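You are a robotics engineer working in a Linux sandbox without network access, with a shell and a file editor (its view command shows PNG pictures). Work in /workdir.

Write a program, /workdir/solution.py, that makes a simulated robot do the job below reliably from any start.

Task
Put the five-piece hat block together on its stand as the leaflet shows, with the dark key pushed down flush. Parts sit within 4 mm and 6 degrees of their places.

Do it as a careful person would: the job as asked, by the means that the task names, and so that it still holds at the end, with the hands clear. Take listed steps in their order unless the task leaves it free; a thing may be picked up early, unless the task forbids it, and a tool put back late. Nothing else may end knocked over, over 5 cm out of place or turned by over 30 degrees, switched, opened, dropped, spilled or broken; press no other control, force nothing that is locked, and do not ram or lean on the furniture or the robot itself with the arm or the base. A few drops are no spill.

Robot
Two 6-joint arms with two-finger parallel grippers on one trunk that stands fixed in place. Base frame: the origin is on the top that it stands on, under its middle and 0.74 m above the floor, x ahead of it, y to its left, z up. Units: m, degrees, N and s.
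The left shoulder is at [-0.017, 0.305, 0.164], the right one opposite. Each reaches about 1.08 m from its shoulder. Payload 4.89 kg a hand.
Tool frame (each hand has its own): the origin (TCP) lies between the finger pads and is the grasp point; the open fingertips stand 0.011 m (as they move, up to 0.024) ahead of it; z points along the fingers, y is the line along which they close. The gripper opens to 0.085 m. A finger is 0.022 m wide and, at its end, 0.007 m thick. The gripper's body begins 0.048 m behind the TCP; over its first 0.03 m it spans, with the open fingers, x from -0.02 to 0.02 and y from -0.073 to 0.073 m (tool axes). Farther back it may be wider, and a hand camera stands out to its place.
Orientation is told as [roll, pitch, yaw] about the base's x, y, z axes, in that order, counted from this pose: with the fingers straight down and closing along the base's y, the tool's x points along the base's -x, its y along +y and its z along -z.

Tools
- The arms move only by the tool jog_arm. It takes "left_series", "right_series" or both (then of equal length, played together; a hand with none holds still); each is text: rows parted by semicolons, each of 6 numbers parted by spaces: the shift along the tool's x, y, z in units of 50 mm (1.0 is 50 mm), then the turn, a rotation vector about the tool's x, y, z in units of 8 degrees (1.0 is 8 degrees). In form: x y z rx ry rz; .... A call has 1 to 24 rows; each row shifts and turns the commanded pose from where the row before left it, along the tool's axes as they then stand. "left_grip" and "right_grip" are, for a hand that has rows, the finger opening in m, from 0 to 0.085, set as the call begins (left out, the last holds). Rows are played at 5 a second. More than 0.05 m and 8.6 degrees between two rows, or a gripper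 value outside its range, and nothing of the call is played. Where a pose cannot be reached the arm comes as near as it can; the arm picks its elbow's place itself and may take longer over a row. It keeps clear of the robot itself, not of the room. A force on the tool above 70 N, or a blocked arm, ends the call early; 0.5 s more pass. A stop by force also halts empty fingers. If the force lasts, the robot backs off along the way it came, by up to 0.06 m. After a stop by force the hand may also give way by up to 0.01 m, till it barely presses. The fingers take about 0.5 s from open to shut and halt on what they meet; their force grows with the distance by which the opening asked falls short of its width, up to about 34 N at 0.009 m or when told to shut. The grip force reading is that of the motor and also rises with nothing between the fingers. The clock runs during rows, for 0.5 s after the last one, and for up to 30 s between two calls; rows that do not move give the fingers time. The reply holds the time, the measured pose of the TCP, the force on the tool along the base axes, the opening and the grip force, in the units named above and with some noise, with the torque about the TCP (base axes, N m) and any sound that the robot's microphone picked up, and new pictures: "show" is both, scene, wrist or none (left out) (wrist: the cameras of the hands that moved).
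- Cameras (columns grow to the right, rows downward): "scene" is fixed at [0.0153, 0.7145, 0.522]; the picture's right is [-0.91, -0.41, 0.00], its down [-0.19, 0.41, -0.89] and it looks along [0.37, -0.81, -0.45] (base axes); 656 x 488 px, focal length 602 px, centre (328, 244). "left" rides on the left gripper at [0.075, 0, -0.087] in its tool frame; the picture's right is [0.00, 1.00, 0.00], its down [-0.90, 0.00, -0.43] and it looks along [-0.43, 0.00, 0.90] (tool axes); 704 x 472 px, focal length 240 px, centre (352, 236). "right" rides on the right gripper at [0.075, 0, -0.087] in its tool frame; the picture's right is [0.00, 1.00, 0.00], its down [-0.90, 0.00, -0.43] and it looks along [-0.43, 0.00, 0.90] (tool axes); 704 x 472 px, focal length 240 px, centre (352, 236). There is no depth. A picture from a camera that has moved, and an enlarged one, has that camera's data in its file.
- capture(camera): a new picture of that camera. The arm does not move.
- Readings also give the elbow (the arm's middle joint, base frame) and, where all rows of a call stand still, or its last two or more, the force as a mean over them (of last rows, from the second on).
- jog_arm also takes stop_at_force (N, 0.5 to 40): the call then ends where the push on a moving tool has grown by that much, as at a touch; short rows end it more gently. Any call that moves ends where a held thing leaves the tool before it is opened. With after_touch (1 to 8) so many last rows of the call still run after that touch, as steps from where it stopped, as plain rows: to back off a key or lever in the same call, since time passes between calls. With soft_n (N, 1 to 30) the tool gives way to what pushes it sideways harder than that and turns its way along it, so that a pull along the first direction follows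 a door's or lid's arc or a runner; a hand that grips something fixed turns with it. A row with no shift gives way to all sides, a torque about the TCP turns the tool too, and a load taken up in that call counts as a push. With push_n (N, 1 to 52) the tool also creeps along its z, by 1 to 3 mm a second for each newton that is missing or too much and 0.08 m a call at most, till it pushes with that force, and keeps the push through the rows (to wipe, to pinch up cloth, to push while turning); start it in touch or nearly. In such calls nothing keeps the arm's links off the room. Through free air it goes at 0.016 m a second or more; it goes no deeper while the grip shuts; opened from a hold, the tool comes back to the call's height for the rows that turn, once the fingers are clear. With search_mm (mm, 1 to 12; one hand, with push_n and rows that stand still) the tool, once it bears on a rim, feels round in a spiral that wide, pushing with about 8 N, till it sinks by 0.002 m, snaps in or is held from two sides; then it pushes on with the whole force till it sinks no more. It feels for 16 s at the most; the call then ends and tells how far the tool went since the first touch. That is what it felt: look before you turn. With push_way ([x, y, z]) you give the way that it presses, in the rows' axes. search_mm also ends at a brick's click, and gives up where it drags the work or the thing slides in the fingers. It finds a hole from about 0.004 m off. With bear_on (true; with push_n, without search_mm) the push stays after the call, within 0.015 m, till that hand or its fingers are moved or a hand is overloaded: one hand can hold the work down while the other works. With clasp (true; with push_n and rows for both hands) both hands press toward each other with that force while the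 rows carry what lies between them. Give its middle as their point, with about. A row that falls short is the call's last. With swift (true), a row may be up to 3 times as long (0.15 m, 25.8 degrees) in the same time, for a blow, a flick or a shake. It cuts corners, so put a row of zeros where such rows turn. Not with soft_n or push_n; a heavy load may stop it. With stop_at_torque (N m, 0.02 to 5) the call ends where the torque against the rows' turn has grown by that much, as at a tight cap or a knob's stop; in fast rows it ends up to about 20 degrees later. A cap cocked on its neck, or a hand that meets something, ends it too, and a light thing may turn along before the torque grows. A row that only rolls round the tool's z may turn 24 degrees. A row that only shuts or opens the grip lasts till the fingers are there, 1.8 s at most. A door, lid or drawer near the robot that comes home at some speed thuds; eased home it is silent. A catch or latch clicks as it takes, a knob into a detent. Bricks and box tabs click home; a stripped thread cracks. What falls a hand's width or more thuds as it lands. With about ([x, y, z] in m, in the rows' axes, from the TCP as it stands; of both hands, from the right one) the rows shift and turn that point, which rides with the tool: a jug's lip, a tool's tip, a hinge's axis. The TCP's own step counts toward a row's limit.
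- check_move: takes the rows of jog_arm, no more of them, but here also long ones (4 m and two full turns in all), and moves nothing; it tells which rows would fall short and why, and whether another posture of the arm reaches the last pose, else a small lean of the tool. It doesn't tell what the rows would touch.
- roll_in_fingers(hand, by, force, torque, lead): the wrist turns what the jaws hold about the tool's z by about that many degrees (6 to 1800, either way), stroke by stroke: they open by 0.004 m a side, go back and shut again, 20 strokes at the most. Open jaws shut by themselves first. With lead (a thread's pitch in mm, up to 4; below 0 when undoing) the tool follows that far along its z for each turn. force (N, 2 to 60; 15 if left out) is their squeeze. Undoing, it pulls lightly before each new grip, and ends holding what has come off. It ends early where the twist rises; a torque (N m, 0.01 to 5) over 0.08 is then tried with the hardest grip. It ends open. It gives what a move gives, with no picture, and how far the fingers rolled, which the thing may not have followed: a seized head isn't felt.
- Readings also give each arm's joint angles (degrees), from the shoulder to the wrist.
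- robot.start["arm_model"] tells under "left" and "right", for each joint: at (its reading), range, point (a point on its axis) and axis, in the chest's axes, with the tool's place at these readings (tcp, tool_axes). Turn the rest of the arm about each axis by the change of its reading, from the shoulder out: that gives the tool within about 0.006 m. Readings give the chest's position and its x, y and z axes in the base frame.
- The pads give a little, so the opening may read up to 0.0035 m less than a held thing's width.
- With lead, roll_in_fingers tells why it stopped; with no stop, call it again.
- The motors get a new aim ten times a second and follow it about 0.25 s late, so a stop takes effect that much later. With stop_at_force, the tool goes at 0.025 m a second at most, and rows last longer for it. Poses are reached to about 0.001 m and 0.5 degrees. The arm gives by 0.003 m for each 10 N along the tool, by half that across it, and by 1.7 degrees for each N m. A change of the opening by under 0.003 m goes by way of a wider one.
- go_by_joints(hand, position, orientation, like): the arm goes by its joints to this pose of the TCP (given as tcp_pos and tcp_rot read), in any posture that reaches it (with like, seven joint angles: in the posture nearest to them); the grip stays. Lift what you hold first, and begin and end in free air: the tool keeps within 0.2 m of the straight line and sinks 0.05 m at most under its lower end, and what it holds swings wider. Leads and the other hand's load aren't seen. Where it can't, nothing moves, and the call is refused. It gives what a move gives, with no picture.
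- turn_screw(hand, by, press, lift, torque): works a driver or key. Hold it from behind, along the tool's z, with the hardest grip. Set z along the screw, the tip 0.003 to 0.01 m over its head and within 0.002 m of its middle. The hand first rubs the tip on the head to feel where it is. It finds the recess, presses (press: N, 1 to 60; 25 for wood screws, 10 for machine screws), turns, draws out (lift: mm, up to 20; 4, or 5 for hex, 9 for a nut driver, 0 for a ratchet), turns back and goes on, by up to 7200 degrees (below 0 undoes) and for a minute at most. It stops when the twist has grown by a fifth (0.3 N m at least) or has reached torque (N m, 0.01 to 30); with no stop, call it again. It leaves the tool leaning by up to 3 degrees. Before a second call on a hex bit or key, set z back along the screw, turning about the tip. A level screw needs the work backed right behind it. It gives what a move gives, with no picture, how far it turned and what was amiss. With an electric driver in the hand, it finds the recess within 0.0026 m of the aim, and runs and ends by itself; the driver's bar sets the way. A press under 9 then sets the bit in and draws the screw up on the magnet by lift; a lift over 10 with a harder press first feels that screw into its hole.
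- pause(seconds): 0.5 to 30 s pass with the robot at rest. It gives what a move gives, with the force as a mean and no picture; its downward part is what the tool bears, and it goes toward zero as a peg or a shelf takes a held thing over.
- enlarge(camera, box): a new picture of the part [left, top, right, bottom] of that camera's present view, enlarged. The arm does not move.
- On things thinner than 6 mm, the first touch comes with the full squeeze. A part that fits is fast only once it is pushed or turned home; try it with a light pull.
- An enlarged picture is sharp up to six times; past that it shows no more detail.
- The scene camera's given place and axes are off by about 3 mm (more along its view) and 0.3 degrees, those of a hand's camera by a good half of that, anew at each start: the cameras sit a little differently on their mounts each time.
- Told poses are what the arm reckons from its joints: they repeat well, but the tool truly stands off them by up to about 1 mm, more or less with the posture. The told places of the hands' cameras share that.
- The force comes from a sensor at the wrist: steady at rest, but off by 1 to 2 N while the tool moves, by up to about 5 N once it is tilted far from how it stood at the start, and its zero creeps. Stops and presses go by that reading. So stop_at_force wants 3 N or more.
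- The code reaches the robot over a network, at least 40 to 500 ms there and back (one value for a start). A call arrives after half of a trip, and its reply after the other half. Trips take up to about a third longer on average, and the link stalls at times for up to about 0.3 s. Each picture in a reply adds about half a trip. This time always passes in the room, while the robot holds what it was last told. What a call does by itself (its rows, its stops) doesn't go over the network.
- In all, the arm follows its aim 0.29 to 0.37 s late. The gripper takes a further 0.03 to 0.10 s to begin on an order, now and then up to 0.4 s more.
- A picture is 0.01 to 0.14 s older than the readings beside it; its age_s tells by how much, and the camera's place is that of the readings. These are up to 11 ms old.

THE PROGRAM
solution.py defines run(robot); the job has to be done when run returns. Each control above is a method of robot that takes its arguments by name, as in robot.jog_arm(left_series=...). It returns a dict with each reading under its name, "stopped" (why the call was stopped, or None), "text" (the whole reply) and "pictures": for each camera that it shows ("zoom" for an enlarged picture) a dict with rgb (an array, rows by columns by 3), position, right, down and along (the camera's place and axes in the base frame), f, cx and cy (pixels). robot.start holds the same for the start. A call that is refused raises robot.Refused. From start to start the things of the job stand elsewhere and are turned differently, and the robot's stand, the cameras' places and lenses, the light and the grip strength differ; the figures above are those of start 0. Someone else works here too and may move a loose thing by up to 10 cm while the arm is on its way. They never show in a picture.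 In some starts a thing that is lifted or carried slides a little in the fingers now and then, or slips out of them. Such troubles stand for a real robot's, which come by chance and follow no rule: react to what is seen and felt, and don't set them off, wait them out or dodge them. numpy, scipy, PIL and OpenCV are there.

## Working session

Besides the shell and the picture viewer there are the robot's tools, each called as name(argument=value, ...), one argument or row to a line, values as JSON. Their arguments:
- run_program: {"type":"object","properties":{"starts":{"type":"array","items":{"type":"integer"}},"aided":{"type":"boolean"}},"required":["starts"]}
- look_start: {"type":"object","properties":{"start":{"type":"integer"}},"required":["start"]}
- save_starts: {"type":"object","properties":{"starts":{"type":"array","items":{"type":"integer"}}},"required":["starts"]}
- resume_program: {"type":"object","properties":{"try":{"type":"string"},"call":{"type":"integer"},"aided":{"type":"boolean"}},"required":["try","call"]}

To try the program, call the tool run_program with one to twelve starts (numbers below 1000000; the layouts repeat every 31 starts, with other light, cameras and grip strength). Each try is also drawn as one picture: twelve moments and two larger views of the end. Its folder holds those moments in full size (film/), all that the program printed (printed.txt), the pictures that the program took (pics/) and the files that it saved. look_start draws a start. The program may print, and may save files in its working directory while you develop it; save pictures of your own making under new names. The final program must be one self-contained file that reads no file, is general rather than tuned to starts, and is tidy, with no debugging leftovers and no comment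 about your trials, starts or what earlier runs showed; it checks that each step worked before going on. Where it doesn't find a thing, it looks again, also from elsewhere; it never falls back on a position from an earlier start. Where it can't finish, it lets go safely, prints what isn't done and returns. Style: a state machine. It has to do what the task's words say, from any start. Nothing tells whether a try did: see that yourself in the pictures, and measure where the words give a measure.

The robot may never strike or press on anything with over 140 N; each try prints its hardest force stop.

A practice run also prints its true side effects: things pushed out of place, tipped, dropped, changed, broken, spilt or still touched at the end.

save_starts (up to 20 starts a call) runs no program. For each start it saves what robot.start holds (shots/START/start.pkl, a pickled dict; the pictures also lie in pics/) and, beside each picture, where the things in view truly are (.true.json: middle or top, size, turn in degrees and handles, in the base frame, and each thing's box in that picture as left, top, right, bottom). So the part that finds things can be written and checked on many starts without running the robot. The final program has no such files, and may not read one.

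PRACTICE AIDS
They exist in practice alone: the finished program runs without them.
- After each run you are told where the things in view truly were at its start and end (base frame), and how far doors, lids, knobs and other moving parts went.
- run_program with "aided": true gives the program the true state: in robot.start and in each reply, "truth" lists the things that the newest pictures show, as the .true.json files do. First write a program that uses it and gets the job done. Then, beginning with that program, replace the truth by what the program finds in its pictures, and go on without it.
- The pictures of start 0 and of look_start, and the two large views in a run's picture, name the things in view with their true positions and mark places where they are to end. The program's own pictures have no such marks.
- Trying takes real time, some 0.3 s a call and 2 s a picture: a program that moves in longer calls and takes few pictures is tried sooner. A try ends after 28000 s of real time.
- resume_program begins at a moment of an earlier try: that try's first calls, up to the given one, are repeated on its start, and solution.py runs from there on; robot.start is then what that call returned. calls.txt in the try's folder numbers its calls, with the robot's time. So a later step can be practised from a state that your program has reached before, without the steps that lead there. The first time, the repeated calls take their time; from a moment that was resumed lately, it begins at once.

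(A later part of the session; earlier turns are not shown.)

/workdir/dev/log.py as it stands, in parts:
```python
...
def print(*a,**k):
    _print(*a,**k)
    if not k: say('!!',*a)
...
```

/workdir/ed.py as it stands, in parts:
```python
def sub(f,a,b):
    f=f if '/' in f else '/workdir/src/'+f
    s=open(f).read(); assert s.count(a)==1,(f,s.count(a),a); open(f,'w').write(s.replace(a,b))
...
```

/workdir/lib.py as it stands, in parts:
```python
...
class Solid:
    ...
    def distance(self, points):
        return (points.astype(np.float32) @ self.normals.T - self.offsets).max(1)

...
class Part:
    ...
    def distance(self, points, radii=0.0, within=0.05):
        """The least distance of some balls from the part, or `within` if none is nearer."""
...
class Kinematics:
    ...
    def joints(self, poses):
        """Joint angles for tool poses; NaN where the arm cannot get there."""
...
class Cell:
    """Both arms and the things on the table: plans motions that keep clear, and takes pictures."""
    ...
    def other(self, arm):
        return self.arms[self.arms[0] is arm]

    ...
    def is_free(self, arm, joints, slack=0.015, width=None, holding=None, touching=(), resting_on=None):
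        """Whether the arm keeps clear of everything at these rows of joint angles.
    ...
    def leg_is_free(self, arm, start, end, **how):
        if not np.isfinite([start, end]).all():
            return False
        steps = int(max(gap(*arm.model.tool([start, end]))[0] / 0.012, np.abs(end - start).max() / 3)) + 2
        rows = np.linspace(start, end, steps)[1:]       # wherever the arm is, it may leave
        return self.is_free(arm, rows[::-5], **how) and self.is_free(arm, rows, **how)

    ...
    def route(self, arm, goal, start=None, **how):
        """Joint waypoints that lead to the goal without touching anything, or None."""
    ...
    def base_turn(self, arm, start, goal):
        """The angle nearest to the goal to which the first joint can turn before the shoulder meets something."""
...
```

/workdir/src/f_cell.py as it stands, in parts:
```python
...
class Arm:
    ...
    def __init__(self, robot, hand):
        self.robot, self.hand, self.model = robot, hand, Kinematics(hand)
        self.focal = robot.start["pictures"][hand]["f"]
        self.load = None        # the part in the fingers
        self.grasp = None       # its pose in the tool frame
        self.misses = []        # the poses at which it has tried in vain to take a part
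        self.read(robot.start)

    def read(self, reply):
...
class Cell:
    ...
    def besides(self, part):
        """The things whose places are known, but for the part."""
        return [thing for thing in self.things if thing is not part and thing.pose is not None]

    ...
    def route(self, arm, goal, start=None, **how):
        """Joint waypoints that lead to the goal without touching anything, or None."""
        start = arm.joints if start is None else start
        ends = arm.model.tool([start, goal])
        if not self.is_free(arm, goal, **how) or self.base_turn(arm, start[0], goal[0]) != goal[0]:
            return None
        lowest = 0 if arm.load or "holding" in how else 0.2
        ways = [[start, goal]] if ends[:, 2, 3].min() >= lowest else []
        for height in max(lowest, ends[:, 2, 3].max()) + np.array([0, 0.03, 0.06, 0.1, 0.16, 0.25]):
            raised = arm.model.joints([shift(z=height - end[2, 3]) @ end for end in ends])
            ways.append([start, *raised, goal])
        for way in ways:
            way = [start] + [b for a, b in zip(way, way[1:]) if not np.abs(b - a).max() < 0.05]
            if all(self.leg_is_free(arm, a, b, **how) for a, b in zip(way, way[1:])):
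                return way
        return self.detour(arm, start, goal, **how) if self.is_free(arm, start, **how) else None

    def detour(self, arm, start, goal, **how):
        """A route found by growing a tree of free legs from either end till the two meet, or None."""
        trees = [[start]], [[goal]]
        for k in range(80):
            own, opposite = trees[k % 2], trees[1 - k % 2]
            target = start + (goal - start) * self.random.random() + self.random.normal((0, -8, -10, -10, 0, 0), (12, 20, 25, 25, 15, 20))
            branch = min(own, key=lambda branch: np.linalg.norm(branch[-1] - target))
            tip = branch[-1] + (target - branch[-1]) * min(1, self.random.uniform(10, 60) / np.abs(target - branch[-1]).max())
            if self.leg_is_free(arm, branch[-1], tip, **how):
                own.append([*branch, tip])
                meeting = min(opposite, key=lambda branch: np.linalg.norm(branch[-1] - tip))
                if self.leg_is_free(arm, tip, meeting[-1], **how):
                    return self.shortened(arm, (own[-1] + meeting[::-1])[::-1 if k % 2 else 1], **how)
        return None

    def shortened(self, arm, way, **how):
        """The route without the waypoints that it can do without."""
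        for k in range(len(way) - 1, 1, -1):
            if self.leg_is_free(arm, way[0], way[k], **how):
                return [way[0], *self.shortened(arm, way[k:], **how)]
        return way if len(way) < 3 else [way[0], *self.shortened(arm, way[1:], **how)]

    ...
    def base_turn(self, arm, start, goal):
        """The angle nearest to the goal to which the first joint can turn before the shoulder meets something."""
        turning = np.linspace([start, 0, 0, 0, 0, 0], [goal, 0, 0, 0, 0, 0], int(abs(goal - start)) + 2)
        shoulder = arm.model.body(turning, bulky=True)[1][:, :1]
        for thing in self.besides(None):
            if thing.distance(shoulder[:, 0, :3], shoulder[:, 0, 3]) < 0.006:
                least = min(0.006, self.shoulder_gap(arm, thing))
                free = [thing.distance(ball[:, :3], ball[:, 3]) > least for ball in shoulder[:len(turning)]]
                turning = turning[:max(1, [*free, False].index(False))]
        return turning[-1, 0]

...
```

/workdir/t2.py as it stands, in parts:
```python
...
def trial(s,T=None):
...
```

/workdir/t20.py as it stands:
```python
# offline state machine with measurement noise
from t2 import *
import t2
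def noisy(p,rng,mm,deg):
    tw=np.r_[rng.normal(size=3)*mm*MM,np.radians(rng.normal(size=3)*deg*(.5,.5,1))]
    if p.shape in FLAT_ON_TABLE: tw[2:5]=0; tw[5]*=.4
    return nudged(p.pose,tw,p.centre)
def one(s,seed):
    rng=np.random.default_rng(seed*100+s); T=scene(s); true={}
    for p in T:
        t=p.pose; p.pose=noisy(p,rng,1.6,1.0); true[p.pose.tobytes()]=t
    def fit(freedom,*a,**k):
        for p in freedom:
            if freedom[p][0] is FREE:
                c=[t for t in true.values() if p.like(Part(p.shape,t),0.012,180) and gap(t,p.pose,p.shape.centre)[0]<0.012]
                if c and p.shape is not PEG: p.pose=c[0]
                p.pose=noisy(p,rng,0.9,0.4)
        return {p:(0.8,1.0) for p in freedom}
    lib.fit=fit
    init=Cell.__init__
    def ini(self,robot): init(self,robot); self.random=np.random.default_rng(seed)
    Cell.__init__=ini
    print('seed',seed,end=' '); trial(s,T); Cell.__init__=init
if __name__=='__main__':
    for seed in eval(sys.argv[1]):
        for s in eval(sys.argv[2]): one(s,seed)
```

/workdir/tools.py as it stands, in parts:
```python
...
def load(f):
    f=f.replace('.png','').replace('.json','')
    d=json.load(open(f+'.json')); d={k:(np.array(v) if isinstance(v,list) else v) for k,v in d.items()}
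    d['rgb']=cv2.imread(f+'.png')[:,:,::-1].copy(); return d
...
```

```bash
cd /workdir && sed -n 291,570p src/h_job.py; cat dev/log.py; cat lg.sh
```

```text
            self.lose(part)
            return self.find
        if self.looks_changed(arm):
            return self.review
        if not isinstance(move, Transfer):
            self.transfer = lies_flat(part) and plan_tipping(cell, arm, part) or plan_shove(cell, arm, part)
        elif move.seat is None:
            self.transfer = plan_transfer(cell, arm, part, [(move.goal, None)])
        elif self.in_place(part):
            return self.take_as_seated(part)
        else:
            self.transfer = plan_transfer(cell, arm, part, self.seats_for(part))
        if isinstance(move, Transfer):
            arm.misses.append((self.transfer or move).pick)     # till it has proved good
        if self.transfer:
            return self.approach
        cell.park(arm)
        return self.choose

    def inspect(self, arm, part):
        """Measure a loose part from close by. False if it is no longer in its place."""
        views = self.look_closely(arm, part, 2 if tilt_of(part.pose) < 20 else 3)
        if not views:
            return True
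        by_stand = self.stand.distance(apply(part.pose, part.shape.skin)) < 0.01
        share, _ = self.measure({part: (FREE,)} | ({self.stand: (STILL,)} if by_stand else {}), views)[part]
        upright = min((part.pose @ twin for twin in part.shape.twins), key=tilt_of)
        ground = ground_under(self.cell, apply(upright, part.shape.corners))
        if ground is not None and tilt_of(upright) < 3 and abs(upright[2, 3] - ground) < 0.0045:
            part.pose = shift(*upright[:2, 3], ground) @ turn("z", heading_of(upright))
            self.measure({part: (FLAT,)}, views)
        return share > CONFIRMED + 0.03

    def approach(self):
        """Go to the part and see that it is still there."""
        cell, move = self.cell, self.transfer
        arm, part = move.arm, move.part
        arm.rest(3, grip=move.opening)
        cell.go(arm, move.hover)
        arm.rest(1)
        before = Part(part.shape, part.pose)
        view = cell.picture(arm, apply(part.pose, part.shape.corners))
        share, _ = self.measure({part: (KNOWN,)}, [view], reaches=CLOSE_REACHES)[part]
        if share < CONFIRMED or not part.like(before, 0.006, 8):
            self.lose(part)
            return self.find
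        self.reviewed = False
        return {Transfer: self.take, Tipping: self.tip_up, Shove: self.shove}[type(move)]

    def back_out(self, why):
        """Take the empty hand back the way it came. Returns the setback to raise."""
        move = self.transfer
        move.arm.rest(3, grip=move.opening)
        move.arm.line(move.hover, step=0.012)
        return Setback(why)

    def shove(self):
        """Slide the part along with the fingers, and look for it anew."""
        shove = self.transfer
        arm, part = shove.arm, shove.part
        if arm.line(shove.tool(-0.012), step=0.006, stop_at_force=6):
            raise self.back_out(f"the fingers did not get to the {part.shape.name}")
        arm.line(shove.tool(shove.distance), step=0.004, stop_at_force=12)
        travel = max(0, (arm.pose - shove.touch)[:3, 3] @ shove.way)
        arm.play(shove.rise(max(travel - 0.02, -0.012)))
        part.pose = pose_of(shove.way * travel) @ part.pose
        part.lose()
        return self.review

    def tip_up(self):
        """Roll a long piece onto its foot, and look for it anew."""
        tipping = self.transfer
        arm, part = tipping.arm, tipping.part
        stopped = arm.line(tipping.tool(0, -0.008), step=0.006, stop_at_force=6)
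        if stopped or not arm.line(tipping.tool(0, 0.006), step=0.002, stop_at_force=4):
            raise self.back_out("the fingers did not find the long piece's side")
        arm.play(tipping.stroke(touch=(arm.pose - tipping.tool(0))[:3, 3] @ part.pose[:3, 1] * -tipping.sense))
        arm.line(arm.pose @ shift(z=-0.02), step=0.002)
        arm.line(arm.pose @ shift(z=-0.07))
        part.pose = tipping.upright
        part.lose()
        return self.find

    def take(self):
        """Grip the part and lift it."""
        transfer = self.transfer
        arm, part = transfer.arm, transfer.part
        pick = transfer.pick
        stopped = arm.line(pick, step=0.006, stop_at_force=6)
        if stopped and gap(arm.pose, pick)[0] > 0.005:
            raise self.back_out(f"the fingers did not get to the {part.shape.name}")
        arm.settle(arm.pose @ shift(z=-0.002) if stopped else pick)
        arm.rest(1, grip=transfer.thickness + 0.004)
        arm.rest(3, grip=0)
        if not -0.005 < arm.width - transfer.thickness < 0.004:
            raise self.back_out(f"the fingers did not get hold of the {part.shape.name}")
        part.pose, part.seat = part.pose @ transfer.twin, None
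        transfer.origin = part.pose
        arm.load, arm.grasp = part, inverse(arm.pose) @ pick @ transfer.grasp
        if arm.line(pose_of(transfer.lifted[:3, 3], arm.pose[:3, :3]), step=0.012):
            raise Setback(f"the {part.shape.name} did not come up")
        return self.carry

    def holds(self):
        return self.transfer.arm.width > self.transfer.thickness - 0.007

    def must_hold(self):
        if not self.holds():
            raise Setback(f"the {self.transfer.part.shape.name} slipped out")

    def carry(self):
        """Bring the part above its goal, or above another one if it now sits wrongly for that."""
        cell, transfer = self.cell, self.transfer
        arm, part = transfer.arm, transfer.part
        self.must_hold()
        goals = [(transfer.goal, transfer.seat), *(self.seats_for(part) if transfer.seat is not None else ())]
        for transfer.goal, transfer.seat in goals + free_spots(cell, part, levelled(part.pose[:3, :3])):
            if can_put(cell, transfer, arm.grasp):
                cell.go(arm, transfer.entry(arm.grasp)[0])
                return self.put
        raise Setback(f"there is no place for the {part.shape.name}")

    def aim(self):
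        """See, in one picture, how the part sits in the fingers and where its goal is."""
        transfer = self.transfer
        arm, part = transfer.arm, transfer.part
        arm.rest(1)
        self.must_hold()
        around = apply(part.pose, part.shape.corners)
        if transfer.seat is not None:
            around = np.vstack([around, apply(self.stand.pose, STAND.corners)])
        view = self.cell.picture(arm, around)
        part.pose = slid_pose(part, arm.pose, view, self.known)
        freedom = {part: (IN_FINGERS, hanging(arm.pose))} | ({} if transfer.seat is None else {self.stand: (STILL,)})
        quality = self.measure(freedom, [view], reaches=(6, 5, *CLOSE_REACHES, 0.5))
        arm.grasp = inverse(arm.pose) @ part.pose
        for thing, (share, length) in quality.items():
            if share < CONFIRMED and length > thing.shape.radius:
                raise Setback(f"the {thing.shape.name} is not seen where it should be")
        if transfer.seat is not None:
            transfer.goal = self.stand.pose @ transfer.seat

    def put(self):
        """Aim the part and lower it by touch, till it is felt to be in its place."""
        transfer = self.transfer
        arm, part = transfer.arm, transfer.part
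        for _ in range(3):
            self.aim()
            if not can_put(self.cell, transfer, arm.grasp):
                return self.carry
            if arm.line(transfer.entry(arm.grasp)[1], step=0.006, stop_at_force=6):
                raise Setback(f"the {part.shape.name} met something above its place")
            self.aim()
            if self.lower():
                self.must_hold()
                return self.release
            arm.line(shift(z=transfer.entry(arm.grasp)[1][2, 3] - arm.pose[2, 3]) @ arm.pose, step=0.008)
        raise Setback(f"the {part.shape.name} would not go in")

    def lower(self):
        """Take the part the last of the way. True if it went down far enough."""
        transfer = self.transfer
        arm, part = transfer.arm, transfer.part

        def height():
            return part.pose[2, 3] - transfer.goal[2, 3]

        for pose in transfer.entry(arm.grasp)[1:]:
            if arm.line(pose, step=0.004, stop_at_force=8):
                return False
            arm.settle(pose)
        end = -0.008 if transfer.seat is None else LET_GO_ABOVE.get(part.shape, -0.008)
        arm.line(shift(z=end - height()) @ arm.pose, step=0.002, stop_at_force=6, soft_n=4)
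        if transfer.seat is None:
            return True
        if part.shape is PEG and height() > 0.005:
            arm.rest(5, push_n=12, search_mm=5, push_way=(-arm.pose[2, :3]).tolist())
        return height() < DEEP_ENOUGH.get(part.shape, 0.004)

    def let_go(self, arm):
        """Open the fingers a little and draw the hand back."""
        arm.rest(3, grip=arm.width + 0.012)
        arm.load = arm.grasp = None
        away = self.cell.backed_off(arm, arm.pose, -arm.pose[:3, 2], (0.07, 0.1, 0.14))
        arm.line(arm.pose @ shift(z=-0.07) if away is None else away, step=0.015)

    def release(self):
        transfer = self.transfer
        arm, part = transfer.arm, transfer.part
        self.let_go(arm)
        if not transfer.given_up:
            self.forget_misses()
        if transfer.seat is not None and part.shape is KEY:
            return self.press
        part.pose = shift(z=transfer.goal[2, 3] - part.pose[2, 3]) @ part.pose
        if transfer.seat is None:
            return self.review if transfer.given_up else self.choose
        return self.take_as_seated(part)

    def press(self):
        """Push the key down with the shut fingers, and feel whether it is flush."""
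        arm, key, goal = self.transfer.arm, self.transfer.part, self.transfer.goal
        arm.rest(3, grip=0)
        flush = goal[2, 3] + KEY.height + fingertip(0)
        down = pose_of((*goal[:2, 3], flush)) @ turn("z", heading_of(arm.pose) + 180) @ FINGERS_DOWN
        above = shift(z=key.pose[2, 3] - goal[2, 3] + 0.012) @ down
        arm.line(above)
        arm.line(shift(z=-0.004) @ down, step=0.004, stop_at_force=8)
        for force in (25, 45):
            arm.rest(10, push_n=force)
            proud = arm.pose[2, 3] - flush
            if proud < 0.0015:
                break
        arm.line(shift(z=0.015) @ above)
        key.pose = shift(z=max(proud, 0)) @ goal
        return self.take_as_seated(key)

    def check(self):
        """Measure what is on the stand. A part that is out of place counts as loose again."""
        arm = self.transfer.arm if self.transfer else self.cell.arms[0]
        arm.rest(3, grip=WIDE_OPEN)
        views = self.look_closely(arm, self.stand, 2)
        freedom = {self.stand: (FLAT,)} | {part: (SEATED,) for part in self.seated}
        quality = self.measure(freedom, views, reaches=(*CLOSE_REACHES, 0.5))
        gone = [thing for thing, (share, length) in quality.items() if share < CONFIRMED and length > 3 * thing.shape.radius]
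        for part in self.seated if self.stand not in gone else ():
            if part in gone:
                self.lose(part)
            elif not self.in_place(part):
                print(f"The {part.shape.name} is not quite in its place.")
                part.seat = None
        if self.stand in gone:
            self.lose(self.stand)
        if gone:
            raise Setback("the hat block does not look as it should")
        return self.review if self.looks_changed(arm) else self.choose

    def recover(self):
        """Back off. A part that is still held goes to a free spot; then the table is looked over."""
        transfer = self.transfer
        if transfer is None:
            return self.review
        arm, part = transfer.arm, transfer.part
        arm.rest(2)
        if arm.load and self.holds():
            lifted = self.cell.backed_off(arm, arm.pose, UP, (0.02, 0.045, 0.08, 0.13), slack=0.02)
            arm.line(shift(z=0.1) @ arm.pose if lifted is None else lifted, step=0.012)
            transfer.goal, transfer.seat, transfer.given_up = transfer.origin, None, True
            return self.carry
        if arm.load:
            arm.load = arm.grasp = None
            self.lose(part)
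            self.forget_misses()
            self.let_go(arm)
        elif not self.cell.is_free(arm, arm.joints):
            self.let_go(arm)
        arm.rest(3, grip=WIDE_OPEN)
        return self.review

    def finish(self):
        """Put down what is still held and take the hands away."""
        for arm in self.cell.arms:
            if arm.load:
                arm.line(shift(z=-arm.load.lowest - 0.005) @ arm.pose, step=0.004, stop_at_force=6)
                self.let_go(arm)
            self.cell.park(arm)
        return None


def run(robot):
    Job(robot).run()
# ---- dev logging
import pickle,time,functools,warnings
warnings.filterwarnings('ignore',message='Gimbal')
LOG=[]; FITS=[]; T0=time.time()
def _wrap(owner,name,after,before=None):
    f=getattr(owner,name) if not isinstance(owner,dict) else owner[name]
    @functools.wraps(f)
    def g(*a,**k):
        b=before(*a,**k) if before else None
        r=f(*a,**k); after(r,b,*a,**k); return r
    owner.__setitem__(name,g) if isinstance(owner,dict) else setattr(owner,name,g)
def _v(r,b,self,picture,balls): self.index=len(LOG); LOG.append((dict(picture),balls))
_wrap(View,'__init__',_v)
def P(T):
    e=Rotation.from_matrix(T[:3,:3]).as_euler('xyz',degrees=True)
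    return '(%.1f %.1f %.1f|%.1f %.1f %.1f)'%(*(T[:3,3]*1000),*e)
OUT=open('log.txt','w')
def say(*a): print(*a,file=OUT,flush=True)
QUIET=[0]
def _fb(freedom,views,others=(),*a,**k): return [p.pose for p in freedom],[(o.shape.name,o.pose) for o in others if o not in freedom]
def _f(r,b,freedom,views,others=(),*a,**k):
    if QUIET[0]==2: CONF.extend('%s%.2f/%.1f'%(p.shape.name[:3],r[p][0],r[p][1]/p.shape.radius) for p in r if r[p][1]>2*p.shape.radius)
    if QUIET[0]: return
    FITS.append(dict(views=[v.index for v in views],parts=[(p.shape.name,s,p.pose,freedom[p]) for p,s in zip(freedom,b[0])],others=b[1],k={n:v for n,v in k.items() if n!='riders'}))
    say('  fit#%d'%(len(FITS)-1),[v.index for v in views])
    for p,s in zip(freedom,b[0]):
        d=twist_between(s,p.pose,p.shape.centre)
        say('     %-6s q%.2f/%.2f'%(p.shape.name[:6],*r[p]),P(p.pose),'c',(p.centre*1000).round(1),'d',(d[:3]*1000).round(1),np.degrees(d[3:]).round(1))
_wrap(globals(),'fit',_f,_fb)
def _sb(*a,**k): QUIET[0]=1; return time.process_time()
def _s(r,b,self,shape,*a):
    QUIET[0]=0; say('  search',shape.name,len(self.views),None if r[0] is None else '%s %s m%.2f'%(P(r[0]),(apply(r[0],shape.centre)*1000).round(),r[1]),'%.1fs'%(time.process_time()-b))
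_wrap(Search,'best',_s,_sb)
def _sl(r,b,part,tool,view,others):
    QUIET[0]=0; d=twist_between(inverse(tool)@part.pose,inverse(tool)@r,apply(inverse(part.pose),tool[:3,3]))
    if np.abs(d[:3]).max()>0.002 or np.abs(d[3:]).max()>0.03: say('  SLID',(d[:3]*1000).round(1),np.degrees(d[3:]).round(1),'%.1fs'%(time.process_time()-b))
_wrap(globals(),'slid_pose',_sl,_sb)
_fit=fit
def _cb(self,views): QUIET[0]=2; CONF.clear(); FITS.append(dict(views=[v.index for v in views],parts=[],others=[(o.shape.name,o.pose) for o in self.known],k={}))
def _c(r,b,*a): QUIET[0]=0; say('  confirm#%d'%(len(FITS)-1),[t.shape.name for t in r],' '.join(CONF))
CONF=[]
_wrap(Job,'unseen',_c,_cb)
_print=print
def print(*a,**k):
    _print(*a,**k)
    if not k: say('!!',*a)
def _p(r,b,self,poses,grip=None,**o):
    if r or o or grip is not None: say('    play',self.hand,len(poses),o,'' if grip is None else 'grip %.3f'%grip,'->',r,'tcp',(self.pose[:3,3]*1000).round(1),'miss',((self.pose[:3,3]-poses[-1][:3,3])*1000).round(1),'F',self.force,'w',self.width)
_wrap(Arm,'play',_p)
def _pl(r,b,cell,arm,part,goals,*a): say('  plan',arm.hand,part.shape.name,len(goals),None if r is None else ('seat' if r.seat is not None else 'spot',P(r.pick),P(r.goal),'cost %.1f'%r.cost,r.opening),'%.1fs'%(time.process_time()-b))
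_wrap(globals(),'plan_transfer',_pl,lambda *a:time.process_time())
for _n in [n for n in 'review find prepare choose approach take carry put release press check recover finish tip_up shove'.split() if hasattr(Job,n)]:
    _wrap(Job,_n,lambda *a,**k:None,lambda self,_n=_n:say('== %s  real %.0fs cpu %.0fs'%(_n,time.time()-T0,time.process_time())))
CALLS=[]
class Spy:
    def __init__(s,robot): s._r=robot; s.start=robot.start; s.Refused=robot.Refused; CALLS.append(('start',{},s._slim(robot.start)))
    def _slim(s,r):
        r=dict(r); r.pop('text',None)
        r['pictures']={c:dict(p,rgb=cv2.imencode('.png',p['rgb'])[1]) for c,p in r.get('pictures',{}).items()}
        return r
    def __getattr__(s,name):
        def call(**k):
            try: r=getattr(s._r,name)(**k)
            except s.Refused as e: CALLS.append((name,k,str(e))); raise
            CALLS.append((name,k,s._slim(r)))
            if isinstance(r,dict) and r.get('sound'): say('    sound at call',len(CALLS)-1,r['sound'])
            return r
        return call
def _pp(r,b,self,poses,grip=None,**o):
    if r and 'as much as was asked' not in r: say('    call',len(CALLS)-1,'joints',self.joints)
_wrap(Arm,'play',_pp)
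def _mark(self,n):
    t=self.transfer
    say('   at call',len(CALLS)-1)
    if n=='tip_up': say('TIP',t.arm.hand,t.side,t.lag,t.part.pose.round(5).tolist())
for _n in 'tip_up take put press recover choose'.split():
    _wrap(Job,_n,lambda *a,**k:None,lambda self,_n=_n:_mark(self,_n))
_run=run
def run(robot):
    try: _run(Spy(robot))
    except Exception:
        import traceback; say(traceback.format_exc()); _print('CRASH',traceback.format_exc()[-150:])
    finally:
        for p,b in LOG: p['rgb']=cv2.imencode('.png',p['rgb'])[1]
        pickle.dump((LOG,FITS),open('views.pkl','wb')); pickle.dump(CALLS,open('calls.pkl','wb'))
#!/bin/bash
sed -e 's/stopped in row \([0-9]*\) ([a-z]* hand): the force on the tool changed by as much as was asked; the commanded pose now lies on the row.s line, as far along as the tool got/TOUCH@\1/' -e "s/'stop_at_force'/saf/" -e 's/ c \[[^]]*\]//' -e 's/  */ /g' runs/$1/log.txt
```

```bash
cd /workdir && sleep 420; cat o1.txt o2.txt
```

```text
0 peg:l0 col:l1 sho:r5 sho:r4 lon:l4 lon:r2 key:r2 12s 263 calls
1 peg:l0 col:l1 sho:r3 sho:r2 lon:r1 lon:r0 10s 226 calls
2 peg:l0 col:l1 sho:r1 sho:r1 lon:r1 lon:r2 key:l*13 key:r1 15s 299 calls
3 peg:l0 col:l1 sho:r1 sho:r3 lon:r5 lon:r3 key:r0 12s 265 calls
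4 peg:l2 col:l2 sho:l0 key:l*7 sho:l1 lon:r1 lon:r2 key:r1 54s 296 calls
5 peg:l0 col:l1 sho:r4 sho:r2 lon:r4 lon:r0 key:r3 12s 256 calls
6 peg:l3 col:l2 sho:r1 sho:r1 lon:r2 shove tip:r lon:r1 key:r1 13s 287 calls
7 peg:l0 col:l1 sho:r0 sho:r2 lon:r1 lon:r2 key:r10 12s 263 calls
8 peg:l0 col:l1 sho:r8 sho:r11 lon:r2 lon:r1 key:r1 12s 269 calls
9 peg:l10 col:l1 sho:r1 sho:r2 lon:r3 lon:r2 key:r1 12s 259 calls
10 col:l1 sho:r1 sho:r2 lon:r2 lon:r2 key:r1 10s 227 calls
11 peg:l1 col:l1 sho:r1 sho:r2 lon:r1 lon:r2 key:r1 12s 256 calls
12 peg:l1 col:l1 sho:r1 sho:r1 lon:l2 lon:r2 key:r3 12s 263 calls
13 peg:l2 col:l1 sho:r0 sho:r4 lon:r1 lon:r2 10s 216 calls
14 peg:l1 col:l1 sho:r2 sho:r11 lon:r2 lon:r0 key:r7 12s 277 calls
15 peg:l1 col:l1 sho:r4 sho:r*10 [Setback: the right arm has no free way] sho:r*11 [Setback: the right arm has no free way] sho:r*11 sho:r1 lon:r2 lon:r2 key:r1 22s 374 calls
16 peg:l0 col:l2 sho:r1 sho:r1 lon:r1 lon:r0 key:r1 11s 256 calls
17 peg:l1 col:l1 sho:r2 sho:r1 lon:r2 lon:r1 key:r1 11s 266 calls
18 peg:l1 col:l1 sho:r3 sho:r2 lon:r2 lon:r0 key:r1 12s 270 calls
19 peg:l1 col:l1 sho:r2 sho:r1 lon:r2 lon:r2 key:r1 12s 268 calls
20 peg:l11 col:l1 sho:r1 sho:r1 lon:r2 lon:r1 key:r1 11s 268 calls
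21 peg:l2 col:l1 sho:r4 sho:r2 lon:r1 lon:r1 key:r1 12s 261 calls
22 peg:l*11 peg:l1 col:l1 sho:r1 sho:r2 lon:r2 lon:r2 key:r1 21s 294 calls
23 peg:l1 col:l1 sho:r0 sho:r4 lon:r1 lon:r0 key:r1 11s 265 calls
24 peg:l11 col:l1 sho:r1 sho:r2 lon:r1 lon:r2 key:r1 13s 276 calls
25 peg:l2 col:l1 sho:r6 sho:r2 lon:r2 lon:r2 key:r1 13s 264 calls
26 peg:l0 col:l1 sho:r1 sho:r2 lon:r2 lon:r1 key:r0 12s 258 calls
27 peg:l1 col:l1 sho:r1 sho:r~4 sho:r*10 sho:r1 lon:r1 lon:r2 key:l~4 key:l*10 key:r0 29s 389 calls
28 peg:l2 col:l1 sho:r3 sho:r3 lon:r2 lon:r1 key:r1 12s 265 calls
29 peg:l0 col:l1 sho:r5 sho:r2 lon:r1 lon:r2 key:r1 12s 258 calls
30 peg:l1 col:l2 sho:r1 sho:r2 lon:r2 lon:r1 key:r1 12s 262 calls
```

```bash
cd /workdir && cat > t21.py <<'EOF'
from t2 import *
import traceback
go=Cell.go
def g(self,arm,pose):
    try: return go(self,arm,pose)
    except Setback:
        print('FAIL in',traceback.extract_stack()[-2].name,'load',arm.load and arm.load.shape.name,'joints',arm.joints.round(),'goal',arm.model.joints(pose)[0].round(),'tcp',arm.pose[:3,3].round(3),pose[:3,3].round(3))
        print(' free start',[self.is_free(arm,arm.joints,slack=s) for s in (.015,.008,.003,0)],'goal',[self.is_free(arm,arm.model.joints(pose),slack=s) for s in (.015,.008,.003,0)])
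        print(' retry',[bool(self.route(arm,arm.model.joints(pose)[0],slack=.003)) for _ in range(10)])
        raise
Cell.go=g
trial(int(sys.argv[1]))
EOF
python3 t21.py 15
```

```text
FAIL in carry load short piece joints [ 84.  -5. 145. 107. 130. -46.] goal [  5.  12. 132. 178. 112.  29.] tcp [ 0.1   -0.228  0.075] [ 0.582 -0.33   0.137]
 free start [True, True, True, True] goal [True, True, True, True]
 retry [False, False, False, False, False, False, False, False, False, False]
FAIL in carry load short piece joints [ 74. -17. 152. 116. 126. -63.] goal [ -21.   27.   96.   84.   56. -146.] tcp [ 0.118 -0.244  0.076] [ 0.595 -0.333  0.113]
 free start [True, True, True, True] goal [True, True, True, True]
 retry [False, False, False, False, False, False, False, False, False, False]
15 peg:l1 col:l1 sho:r4 sho:r*10 [Setback: the right arm has no free way] sho:r*11 [Setback: the right arm has no free way] sho:r*11 sho:r1 lon:r2 lon:r2 key:r1 22s 374 calls
```

```bash
cd /workdir && cat ed.py && python3 - <<'EOF'
from ed import *
sub('src/f_cell.py','''        self.misses = []        # the poses at which it has tried in vain to take a part
''','''        self.misses = []        # the poses at which it has tried in vain to take a part
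        self.detours = []       # the routes round things that have been found for it
''')
sub('src/f_cell.py','''            ways.append([start, *raised, goal])
''','''            ways.append([start, *raised, goal])
        ways += [[start, *way[1:-1], goal] for way in arm.detours[::-1] if np.abs([way[0] - start, way[-1] - goal]).max() < 20]
''')
sub('src/f_cell.py','''                    return self.shortened(arm, (own[-1] + meeting[::-1])[::-1 if k % 2 else 1], **how)
''','''                    arm.detours.append(self.shortened(arm, (own[-1] + meeting[::-1])[::-1 if k % 2 else 1], **how))
                    return arm.detours[-1]
''')
EOF
python3 build.py dev/log.py; python3 t21.py 15
```

```text
def sub(f,a,b):
    f=f if '/' in f else '/workdir/src/'+f
    s=open(f).read(); assert s.count(a)==1,(f,s.count(a),a); open(f,'w').write(s.replace(a,b))
def between(f,a,b,new):
    """replace from the start of a up to the start of b (b None: the end)"""
    f=f if '/' in f else '/workdir/src/'+f
    s=open(f).read(); assert s.count(a)==1,(f,s.count(a),a); i=s.index(a); j=len(s) if b is None else s.index(b,i+1)
    open(f,'w').write(s[:i]+new+s[j:])
FAIL in carry load short piece joints [ 84.  -5. 145. 107. 130. -46.] goal [  5.  12. 132. 178. 112.  29.] tcp [ 0.1   -0.228  0.075] [ 0.582 -0.33   0.137]
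 free start [True, True, True, True] goal [True, True, True, True]
 retry [False, False, False, False, False, False, False, False, False, False]
15 peg:l1 col:l1 sho:r4 sho:r*10 [Setback: the right arm has no free way] sho:r*11 sho:r1 lon:r2 lon:r2 key:r1 17s 338 calls
```

```bash
cd /workdir && cat > t21.py <<'EOF'
from t2 import *
import traceback
go=Cell.go; route=Cell.route; LAST=[]
def r(self,arm,goal,start=None,**how):
    w=route(self,arm,goal,start,**how)
    if w and 'holding' in how: LAST[:]=[w,how,self.other(arm).joints.copy(),arm.joints.copy()]
    return w
Cell.route=r
def g(self,arm,pose):
    try: return go(self,arm,pose)
    except Setback:
        print('FAIL in',traceback.extract_stack()[-2].name,'load',arm.load and arm.load.shape.name,'joints',arm.joints.round(1),'goal',arm.model.joints(pose)[0].round(1),'tcp',arm.pose[:3,3].round(3),pose[:3,3].round(3))
        w,how,oj,aj=LAST
        print(np.round(w,1),how['slack'],how['width'],arm.width,oj.round(),self.other(arm).joints.round(),aj.round())
        print(' legs',[self.leg_is_free(arm,a,b,slack=.003) for a,b in zip(w,w[1:])],[self.leg_is_free(arm,a,b,**how) for a,b in zip(w,w[1:])], self.base_turn(arm,arm.joints[0],w[-1][0]))
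        raise
Cell.go=g
trial(int(sys.argv[1]))
EOF
python3 t21.py 15
```

```text
FAIL in carry load short piece joints [ 84.5  -4.9 145.4 107.2 129.8 -46.4] goal [  5.2  11.5 131.8 177.5 112.1  29. ] tcp [ 0.1   -0.228  0.075] [ 0.582 -0.33   0.137]
[[ 84.5  -4.9 145.4 107.2 129.8 -46.4]
 [ 84.5 -24.6 120.9  63.1 129.8 -46.4]
 [  5.2  -5.2 119.4 148.5 112.1  29. ]
 [  5.2  11.5 131.8 177.5 112.1  29. ]] 0.008 0.059000000000000004 0.059000000000000004 [-45.   0.  30.  30.  90.  -0.] [-45.   0.  30.  30.  90.  -0.] [ 93. -29. 155. 120. 132.  15.]
 legs [True, True, True] [True, True, True] 8.128158483228262
15 peg:l1 col:l1 sho:r4 sho:r*10 [Setback: the right arm has no free way] sho:r*11 sho:r1 lon:r2 lon:r2 key:r1 17s 338 calls
```

```bash
cd /workdir && python3 - <<'EOF'
from ed import *
sub('src/f_cell.py','''        for thing in self.besides(None):
            if thing.distance(shoulder[:, 0, :3]''','''        for thing in self.besides(arm.load):
            if thing.distance(shoulder[:, 0, :3]''')
EOF
python3 build.py dev/log.py; python3 t21.py 15; (nohup python3 t20.py "[1,2,3]" "[27,6,9,22,24,2,15,20,8,14,7,4]" > o1.txt 2>&1 &)
```

```text
15 peg:l1 col:l1 sho:r4 sho:r*10 sho:r1 lon:r2 lon:r2 key:r1 14s 297 calls
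```

run_program(
  starts=[151,128,130,134,140,141,142,145,147,149,150,153],
)

```text
start 151: the program ran to its end; ended at 1367 s after 678 calls; force stops 0; side effects: none; picture: runs/033_start151/film.png
truly, at the start (base frame, m): hat block stand middle [0.319, 0.059, 0.015], turned -83.0 degrees; oval block collar middle [0.35, 0.335, 0.02], turned -90.0 degrees; brass block peg middle [0.35, 0.335, 0.032], turned -90.0 degrees; long block piece middle [0.395, -0.398, 0.061], turned -1.0 degrees; short block piece middle [0.138, -0.105, 0.022], turned 68.0 degrees; long block piece middle [0.38, -0.14, 0.063], turned 90.0 degrees; short block piece middle [0.37, -0.24, 0.063], turned -36.0 degrees; dark block key middle [0.149, -0.29, 0.032], turned -95.0 degrees; hat block leaflet middle [0.609, 0.077, 0.133], turned -91.0 degrees; collar board middle [0.35, 0.335, 0.01], turned -90.0 degrees; block piece board middle [0.35, -0.235, 0.004], turned -90.0 degrees
truly, at the end (base frame, m): hat block stand middle [0.319, 0.059, 0.015], turned -83.0 degrees; oval block collar middle [0.319, 0.059, 0.036], turned -82.0 degrees; long block piece middle [0.325, 0.008, 0.085], turned -83.0 degrees; short block piece middle [0.381, 0.067, 0.085], turned -83.0 degrees; long block piece middle [0.312, 0.11, 0.085], turned 98.0 degrees; short block piece middle [0.256, 0.051, 0.085], turned 98.0 degrees; dark block key middle [0.318, 0.059, 0.085], turned -83.0 degrees
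The collar is not where it was.
The hat block is together.

start 128: the program ran to its end; ended at 882 s after 513 calls; force stops 0; side effects: none; picture: runs/033_start128/film.png
truly, at the start (base frame, m): hat block stand middle [0.295, 0.01, 0.015], turned -90.0 degrees; oval block collar middle [0.252, 0.316, 0.02], turned -7.0 degrees; brass block peg middle [0.178, 0.17, 0.032], turned -120.0 degrees; long block piece middle [0.365, -0.419, 0.063], turned -132.0 degrees; short block piece middle [0.092, -0.115, 0.055], turned 45.0 degrees; long block piece middle [0.399, -0.259, 0.063], turned -83.0 degrees; short block piece middle [0.012, -0.217, 0.055], turned 171.0 degrees; dark block key middle [0.195, -0.323, 0.063], turned -113.0 degrees; hat block leaflet middle [0.55, 0.01, 0.133], turned -90.0 degrees; block piece board middle [0.3, -0.285, 0.004], turned -90.0 degrees; collar board middle [0.283, 0.283, 0.01], turned -93.0 degrees
truly, at the end (base frame, m): hat block stand middle [0.295, 0.01, 0.015], turned -90.0 degrees; oval block collar middle [0.295, 0.011, 0.036], turned -90.0 degrees; long block piece middle [0.295, -0.041, 0.085], turned -90.0 degrees; short block piece middle [0.231, 0.01, 0.085], turned 90.0 degrees; long block piece middle [0.295, 0.063, 0.085], turned 90.0 degrees; short block piece middle [0.359, 0.011, 0.085], turned -90.0 degrees; dark block key middle [0.295, 0.01, 0.085], turned -90.0 degrees
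The hat block is together.

start 130: the program ran to its end; ended at 1201 s after 565 calls; force stops 0; side effects: none; picture: runs/033_start130/film.png
truly, at the start (base frame, m): hat block stand middle [0.295, 0.11, 0.015], turned -90.0 degrees; oval block collar middle [0.281, 0.376, 0.02], turned -86.0 degrees; brass block peg middle [0.281, 0.376, 0.032], turned -86.0 degrees; long block piece middle [0.174, -0.206, 0.063], turned 168.0 degrees; short block piece middle [0.482, -0.239, 0.055], turned -98.0 degrees; long block piece middle [0.346, -0.416, 0.029], turned -175.0 degrees; short block piece middle [0.301, -0.196, 0.063], turned 152.0 degrees; dark block key middle [0.106, -0.02, 0.055], turned 151.0 degrees; hat block leaflet middle [0.558, 0.083, 0.133], turned -90.0 degrees; block piece board middle [0.3, -0.185, 0.004], turned -90.0 degrees; collar board middle [0.281, 0.376, 0.01], turned -86.0 degrees
truly, at the end (base frame, m): hat block stand middle [0.295, 0.11, 0.015], turned -90.0 degrees; oval block collar middle [0.295, 0.11, 0.036], turned -90.0 degrees; brass block peg middle [0.296, 0.109, 0.03], turned -102.0 degrees; long block piece middle [0.295, 0.058, 0.085], turned -90.0 degrees; short block piece middle [0.232, 0.109, 0.085], turned 90.0 degrees; long block piece middle [0.296, 0.161, 0.085], turned 90.0 degrees; short block piece middle [0.358, 0.11, 0.085], turned -90.0 degrees; dark block key middle [0.295, 0.109, 0.085], turned 90.0 degrees
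The hat block is together.

start 134: the program ran to its end; ended at 725 s after 450 calls; force stops 0; side effects: none; picture: runs/033_start134/film.png
truly, at the start (base frame, m): hat block stand middle [0.341, 0.073, 0.015], turned -88.0 degrees; oval block collar middle [0.321, 0.342, 0.02], turned -89.0 degrees; brass block peg middle [0.321, 0.342, 0.032], turned -89.0 degrees; long block piece middle [0.28, -0.342, 0.063], turned 78.0 degrees; short block piece middle [0.444, -0.214, 0.063], turned -49.0 degrees; long block piece middle [0.345, -0.135, 0.063], turned 95.0 degrees; short block piece middle [0.159, -0.244, 0.06], turned 75.0 degrees; dark block key middle [0.18, -0.127, 0.063], turned 13.0 degrees; hat block leaflet middle [0.605, 0.066, 0.133], turned -89.0 degrees; block piece board middle [0.324, -0.232, 0.004], turned -85.0 degrees; collar board middle [0.321, 0.342, 0.01], turned -89.0 degrees
truly, at the end (base frame, m): hat block stand middle [0.341, 0.074, 0.015], turned -88.0 degrees; oval block collar middle [0.341, 0.074, 0.036], turned -88.0 degrees; brass block peg middle [0.341, 0.073, 0.03], turned -176.0 degrees; long block piece middle [0.343, 0.022, 0.085], turned -88.0 degrees; short block piece middle [0.404, 0.075, 0.085], turned -88.0 degrees; long block piece middle [0.339, 0.124, 0.085], turned 91.0 degrees; short block piece middle [0.278, 0.072, 0.085], turned 92.0 degrees; dark block key middle [0.341, 0.072, 0.085], turned 92.0 degrees
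The hat block is together.

start 140: the program ran to its end; ended at 704 s after 419 calls; force stops 0; side effects: none; picture: runs/033_start140/film.png
truly, at the start (base frame, m): hat block stand middle [0.244, 0.063, 0.015], turned -91.0 degrees; oval block collar middle [0.292, 0.398, 0.02], turned -170.0 degrees; brass block peg middle [0.418, 0.169, 0.024], turned -160.0 degrees; long block piece middle [0.34, -0.399, 0.061], turned 137.0 degrees; short block piece middle [0.415, -0.228, 0.063], turned -156.0 degrees; long block piece middle [0.33, -0.14, 0.063], turned 90.0 degrees; short block piece middle [0.02, -0.16, 0.055], turned 42.0 degrees; dark block key middle [0.334, -0.242, 0.063], turned -79.0 degrees; hat block leaflet middle [0.555, 0.063, 0.133], turned -90.0 degrees; block piece board middle [0.3, -0.235, 0.004], turned -90.0 degrees; collar board middle [0.28, 0.345, 0.01], turned -88.0 degrees
truly, at the end (base frame, m): hat block stand middle [0.244, 0.063, 0.015], turned -91.0 degrees; oval block collar middle [0.244, 0.062, 0.036], turned 88.0 degrees; brass block peg middle [0.244, 0.063, 0.03], turned 177.0 degrees; long block piece middle [0.242, 0.011, 0.085], turned -91.0 degrees; short block piece middle [0.307, 0.061, 0.085], turned -91.0 degrees; long block piece middle [0.245, 0.114, 0.085], turned 89.0 degrees; short block piece middle [0.18, 0.064, 0.085], turned 88.0 degrees; dark block key middle [0.243, 0.062, 0.085], turned -92.0 degrees
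The hat block is together.

start 141: the program ran to its end; ended at 850 s after 493 calls; force stops 0; side effects: none; picture: runs/033_start141/film.png
truly, at the start (base frame, m): hat block stand middle [0.338, 0.064, 0.015], turned -90.0 degrees; oval block collar middle [0.32, 0.373, 0.02], turned -161.0 degrees; brass block peg middle [0.27, 0.204, 0.024], turned 5.0 degrees; long block piece middle [0.287, -0.404, 0.061], turned 164.0 degrees; short block piece middle [0.622, -0.214, 0.055], turned -151.0 degrees; long block piece middle [0.33, -0.148, 0.063], turned 50.0 degrees; short block piece middle [0.192, -0.124, 0.063], turned -7.0 degrees; dark block key middle [0.45, -0.335, 0.063], turned -8.0 degrees; hat block leaflet middle [0.599, 0.058, 0.133], turned -91.0 degrees; block piece board middle [0.322, -0.238, 0.004], turned -93.0 degrees; collar board middle [0.338, 0.343, 0.01], turned -89.0 degrees
truly, at the end (base frame, m): hat block stand middle [0.338, 0.064, 0.015], turned -90.0 degrees; oval block collar middle [0.338, 0.064, 0.036], turned 89.0 degrees; brass block peg middle [0.337, 0.065, 0.03], turned -26.0 degrees; long block piece middle [0.337, 0.013, 0.085], turned -90.0 degrees; short block piece middle [0.401, 0.064, 0.085], turned -90.0 degrees; long block piece middle [0.338, 0.116, 0.085], turned 90.0 degrees; short block piece middle [0.275, 0.065, 0.085], turned 90.0 degrees; dark block key middle [0.338, 0.065, 0.085], turned 90.0 degrees
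Setback: the right arm was stopped on its way: stopped in row 8 (right hand): the held thing left the tool; the commanded pose is now the measured one
The short piece is not where it was.
The hat block is together.

start 142: the program ran to its end; ended at 914 s after 513 calls; force stops 0; side effects: none; picture: runs/033_start142/film.png
truly, at the start (base frame, m): hat block stand middle [0.324, -0.033, 0.015], turned -92.0 degrees; oval block collar middle [0.322, 0.232, 0.02], turned -95.0 degrees; brass block peg middle [0.322, 0.232, 0.032], turned -95.0 degrees; long block piece middle [0.308, -0.466, 0.063], turned -171.0 degrees; short block piece middle [0.218, -0.269, 0.063], turned -89.0 degrees; long block piece middle [0.32, -0.199, 0.063], turned 90.0 degrees; short block piece middle [0.464, -0.407, 0.063], turned -164.0 degrees; dark block key middle [0.388, -0.31, 0.063], turned 153.0 degrees; hat block leaflet middle [0.603, -0.061, 0.133], turned -90.0 degrees; block piece board middle [0.35, -0.335, 0.004], turned -90.0 degrees; collar board middle [0.322, 0.232, 0.01], turned -95.0 degrees
truly, at the end (base frame, m): hat block stand middle [0.324, -0.033, 0.015], turned -92.0 degrees; oval block collar middle [0.324, -0.033, 0.036], turned -92.0 degrees; brass block peg middle [0.324, -0.033, 0.03], turned -140.0 degrees; long block piece middle [0.323, -0.084, 0.085], turned -92.0 degrees; short block piece middle [0.26, -0.031, 0.085], turned 88.0 degrees; long block piece middle [0.325, 0.018, 0.085], turned 89.0 degrees; short block piece middle [0.388, -0.035, 0.085], turned -92.0 degrees; dark block key middle [0.325, -0.033, 0.085], turned -92.0 degrees
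Setback: the right arm was stopped on its way: stopped in row 9 (right hand): the held thing left the tool; the commanded pose is now the measured one
The short piece is not where it was.
The collar is not where it was.
The hat block is together.

start 145: the program ran to its end; ended at 732 s after 433 calls; force stops 0; side effects: none; picture: runs/033_start145/film.png
truly, at the start (base frame, m): hat block stand middle [0.276, 0.11, 0.015], turned -88.0 degrees; oval block collar middle [0.3, 0.385, 0.02], turned -90.0 degrees; brass block peg middle [0.224, 0.252, 0.024], turned -140.0 degrees; long block piece middle [0.28, -0.234, 0.063], turned -175.0 degrees; short block piece middle [0.305, -0.397, 0.055], turned -158.0 degrees; long block piece middle [0.334, -0.066, 0.063], turned 86.0 degrees; short block piece middle [0.163, -0.201, 0.063], turned -36.0 degrees; dark block key middle [0.568, -0.19, 0.055], turned 67.0 degrees; hat block leaflet middle [0.551, 0.111, 0.133], turned -90.0 degrees
truly, at the end (base frame, m): hat block stand middle [0.276, 0.11, 0.015], turned -88.0 degrees; oval block collar middle [0.276, 0.11, 0.036], turned -87.0 degrees; brass block peg middle [0.276, 0.111, 0.03], turned -135.0 degrees; long block piece middle [0.277, 0.059, 0.085], turned -89.0 degrees; short block piece middle [0.339, 0.113, 0.085], turned -88.0 degrees; long block piece middle [0.274, 0.162, 0.085], turned 92.0 degrees; short block piece middle [0.212, 0.108, 0.085], turned 92.0 degrees; dark block key middle [0.275, 0.111, 0.085], turned 92.0 degrees
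The hat block is together.

start 147: the program ran to its end; ended at 724 s after 429 calls; force stops 0; side effects: none; picture: runs/033_start147/film.png
truly, at the start (base frame, m): hat block stand middle [0.27, 0.05, 0.015], turned 85.0 degrees; oval block collar middle [0.334, 0.322, 0.02], turned -89.0 degrees; brass block peg middle [0.334, 0.322, 0.032], turned -89.0 degrees; long block piece middle [0.359, -0.352, 0.063], turned -74.0 degrees; short block piece middle [0.45, -0.235, 0.063], turned -90.0 degrees; long block piece middle [0.38, -0.14, 0.063], turned 90.0 degrees; short block piece middle [0.188, -0.332, 0.061], turned 109.0 degrees; dark block key middle [0.225, -0.163, 0.063], turned -85.0 degrees; hat block leaflet middle [0.6, 0.06, 0.133], turned -90.0 degrees; block piece board middle [0.35, -0.235, 0.004], turned -90.0 degrees; collar board middle [0.334, 0.322, 0.01], turned -89.0 degrees
truly, at the end (base frame, m): hat block stand middle [0.27, 0.05, 0.015], turned 85.0 degrees; oval block collar middle [0.27, 0.05, 0.036], turned -95.0 degrees; brass block peg middle [0.27, 0.05, 0.03], turned -137.0 degrees; long block piece middle [0.265, -0.001, 0.085], turned -95.0 degrees; short block piece middle [0.333, 0.044, 0.085], turned -95.0 degrees; long block piece middle [0.275, 0.102, 0.085], turned 85.0 degrees; short block piece middle [0.207, 0.056, 0.085], turned 85.0 degrees; dark block key middle [0.27, 0.05, 0.085], turned -95.0 degrees
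The hat block is together.

start 149: the program ran to its end; ended at 707 s after 428 calls; force stops 0; side effects: none; picture: runs/033_start149/film.png
truly, at the start (base frame, m): hat block stand middle [0.295, 0.003, 0.015], turned -97.0 degrees; oval block collar middle [0.3, 0.285, 0.02], turned -90.0 degrees; brass block peg middle [0.3, 0.285, 0.032], turned -90.0 degrees; long block piece middle [0.36, -0.467, 0.06], turned -161.0 degrees; short block piece middle [0.227, -0.285, 0.063], turned 10.0 degrees; long block piece middle [0.33, -0.19, 0.063], turned 90.0 degrees; short block piece middle [0.191, -0.194, 0.063], turned 139.0 degrees; dark block key middle [0.3, -0.285, 0.063], turned -90.0 degrees; hat block leaflet middle [0.55, 0.01, 0.133], turned -90.0 degrees; collar board middle [0.3, 0.285, 0.01], turned -90.0 degrees
truly, at the end (base frame, m): hat block stand middle [0.295, 0.003, 0.015], turned -97.0 degrees; oval block collar middle [0.295, 0.003, 0.036], turned -96.0 degrees; brass block peg middle [0.295, 0.003, 0.03], turned -164.0 degrees; long block piece middle [0.289, -0.048, 0.085], turned -96.0 degrees; short block piece middle [0.357, -0.004, 0.085], turned -96.0 degrees; long block piece middle [0.301, 0.054, 0.085], turned 84.0 degrees; short block piece middle [0.232, 0.011, 0.085], turned 83.0 degrees; dark block key middle [0.294, 0.002, 0.085], turned -96.0 degrees
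The hat block is together.

start 150: the program ran to its end; ended at 900 s after 507 calls; force stops 0; side effects: none; picture: runs/033_start150/film.png
truly, at the start (base frame, m): hat block stand middle [0.332, 0.052, 0.015], turned -90.0 degrees; oval block collar middle [0.35, 0.335, 0.02], turned -90.0 degrees; brass block peg middle [0.436, 0.195, 0.024], turned 96.0 degrees; long block piece middle [0.259, -0.313, 0.063], turned -73.0 degrees; short block piece middle [0.306, -0.197, 0.063], turned -43.0 degrees; long block piece middle [0.516, -0.334, 0.063], turned 83.0 degrees; dark block key middle [0.397, -0.156, 0.063], turned 57.0 degrees; hat block leaflet middle [0.613, 0.065, 0.133], turned -86.0 degrees; collar board middle [0.35, 0.335, 0.01], turned -90.0 degrees; block piece board middle [0.39, -0.229, 0.004], turned -86.0 degrees
truly, at the end (base frame, m): hat block stand middle [0.332, 0.052, 0.015], turned -90.0 degrees; oval block collar middle [0.333, 0.051, 0.036], turned -91.0 degrees; brass block peg middle [0.333, 0.052, 0.03], turned 63.0 degrees; long block piece middle [0.332, -0.001, 0.085], turned -91.0 degrees; short block piece middle [0.269, 0.052, 0.085], turned 89.0 degrees; long block piece middle [0.333, 0.103, 0.085], turned 90.0 degrees; short block piece middle [0.396, 0.052, 0.085], turned -90.0 degrees; dark block key middle [0.333, 0.052, 0.085], turned 90.0 degrees
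Setback: the fingers did not get hold of the collar
The collar is not where it was.
The hat block is together.

start 153: the program ran to its end; ended at 1054 s after 566 calls; force stops 0; side effects: none; picture: runs/033_start153/film.png
truly, at the start (base frame, m): hat block stand middle [0.345, -0.04, 0.015], turned -90.0 degrees; oval block collar middle [0.35, 0.235, 0.02], turned -90.0 degrees; brass block peg middle [0.327, 0.104, 0.024], turned -149.0 degrees; long block piece middle [0.385, -0.502, 0.059], turned -139.0 degrees; short block piece middle [0.646, -0.287, 0.055], turned 68.0 degrees; long block piece middle [0.366, -0.216, 0.063], turned 91.0 degrees; short block piece middle [0.206, -0.234, 0.063], turned -6.0 degrees; dark block key middle [0.338, -0.312, 0.063], turned -89.0 degrees; hat block leaflet middle [0.605, -0.025, 0.133], turned -89.0 degrees; collar board middle [0.35, 0.235, 0.01], turned -90.0 degrees
truly, at the end (base frame, m): hat block stand middle [0.345, -0.04, 0.015], turned -90.0 degrees; oval block collar middle [0.346, -0.04, 0.036], turned -88.0 degrees; brass block peg middle [0.346, -0.04, 0.03], turned -138.0 degrees; long block piece middle [0.345, -0.091, 0.085], turned -90.0 degrees; short block piece middle [0.282, -0.041, 0.085], turned 90.0 degrees; long block piece middle [0.344, 0.011, 0.085], turned 91.0 degrees; short block piece middle [0.408, -0.04, 0.085], turned -90.0 degrees; dark block key middle [0.345, -0.04, 0.085], turned -90.0 degrees
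Setback: the peg slipped out
The peg is not where it was.
Setback: the long piece slipped out
The long piece is not where it was.
The hat block is together.
```

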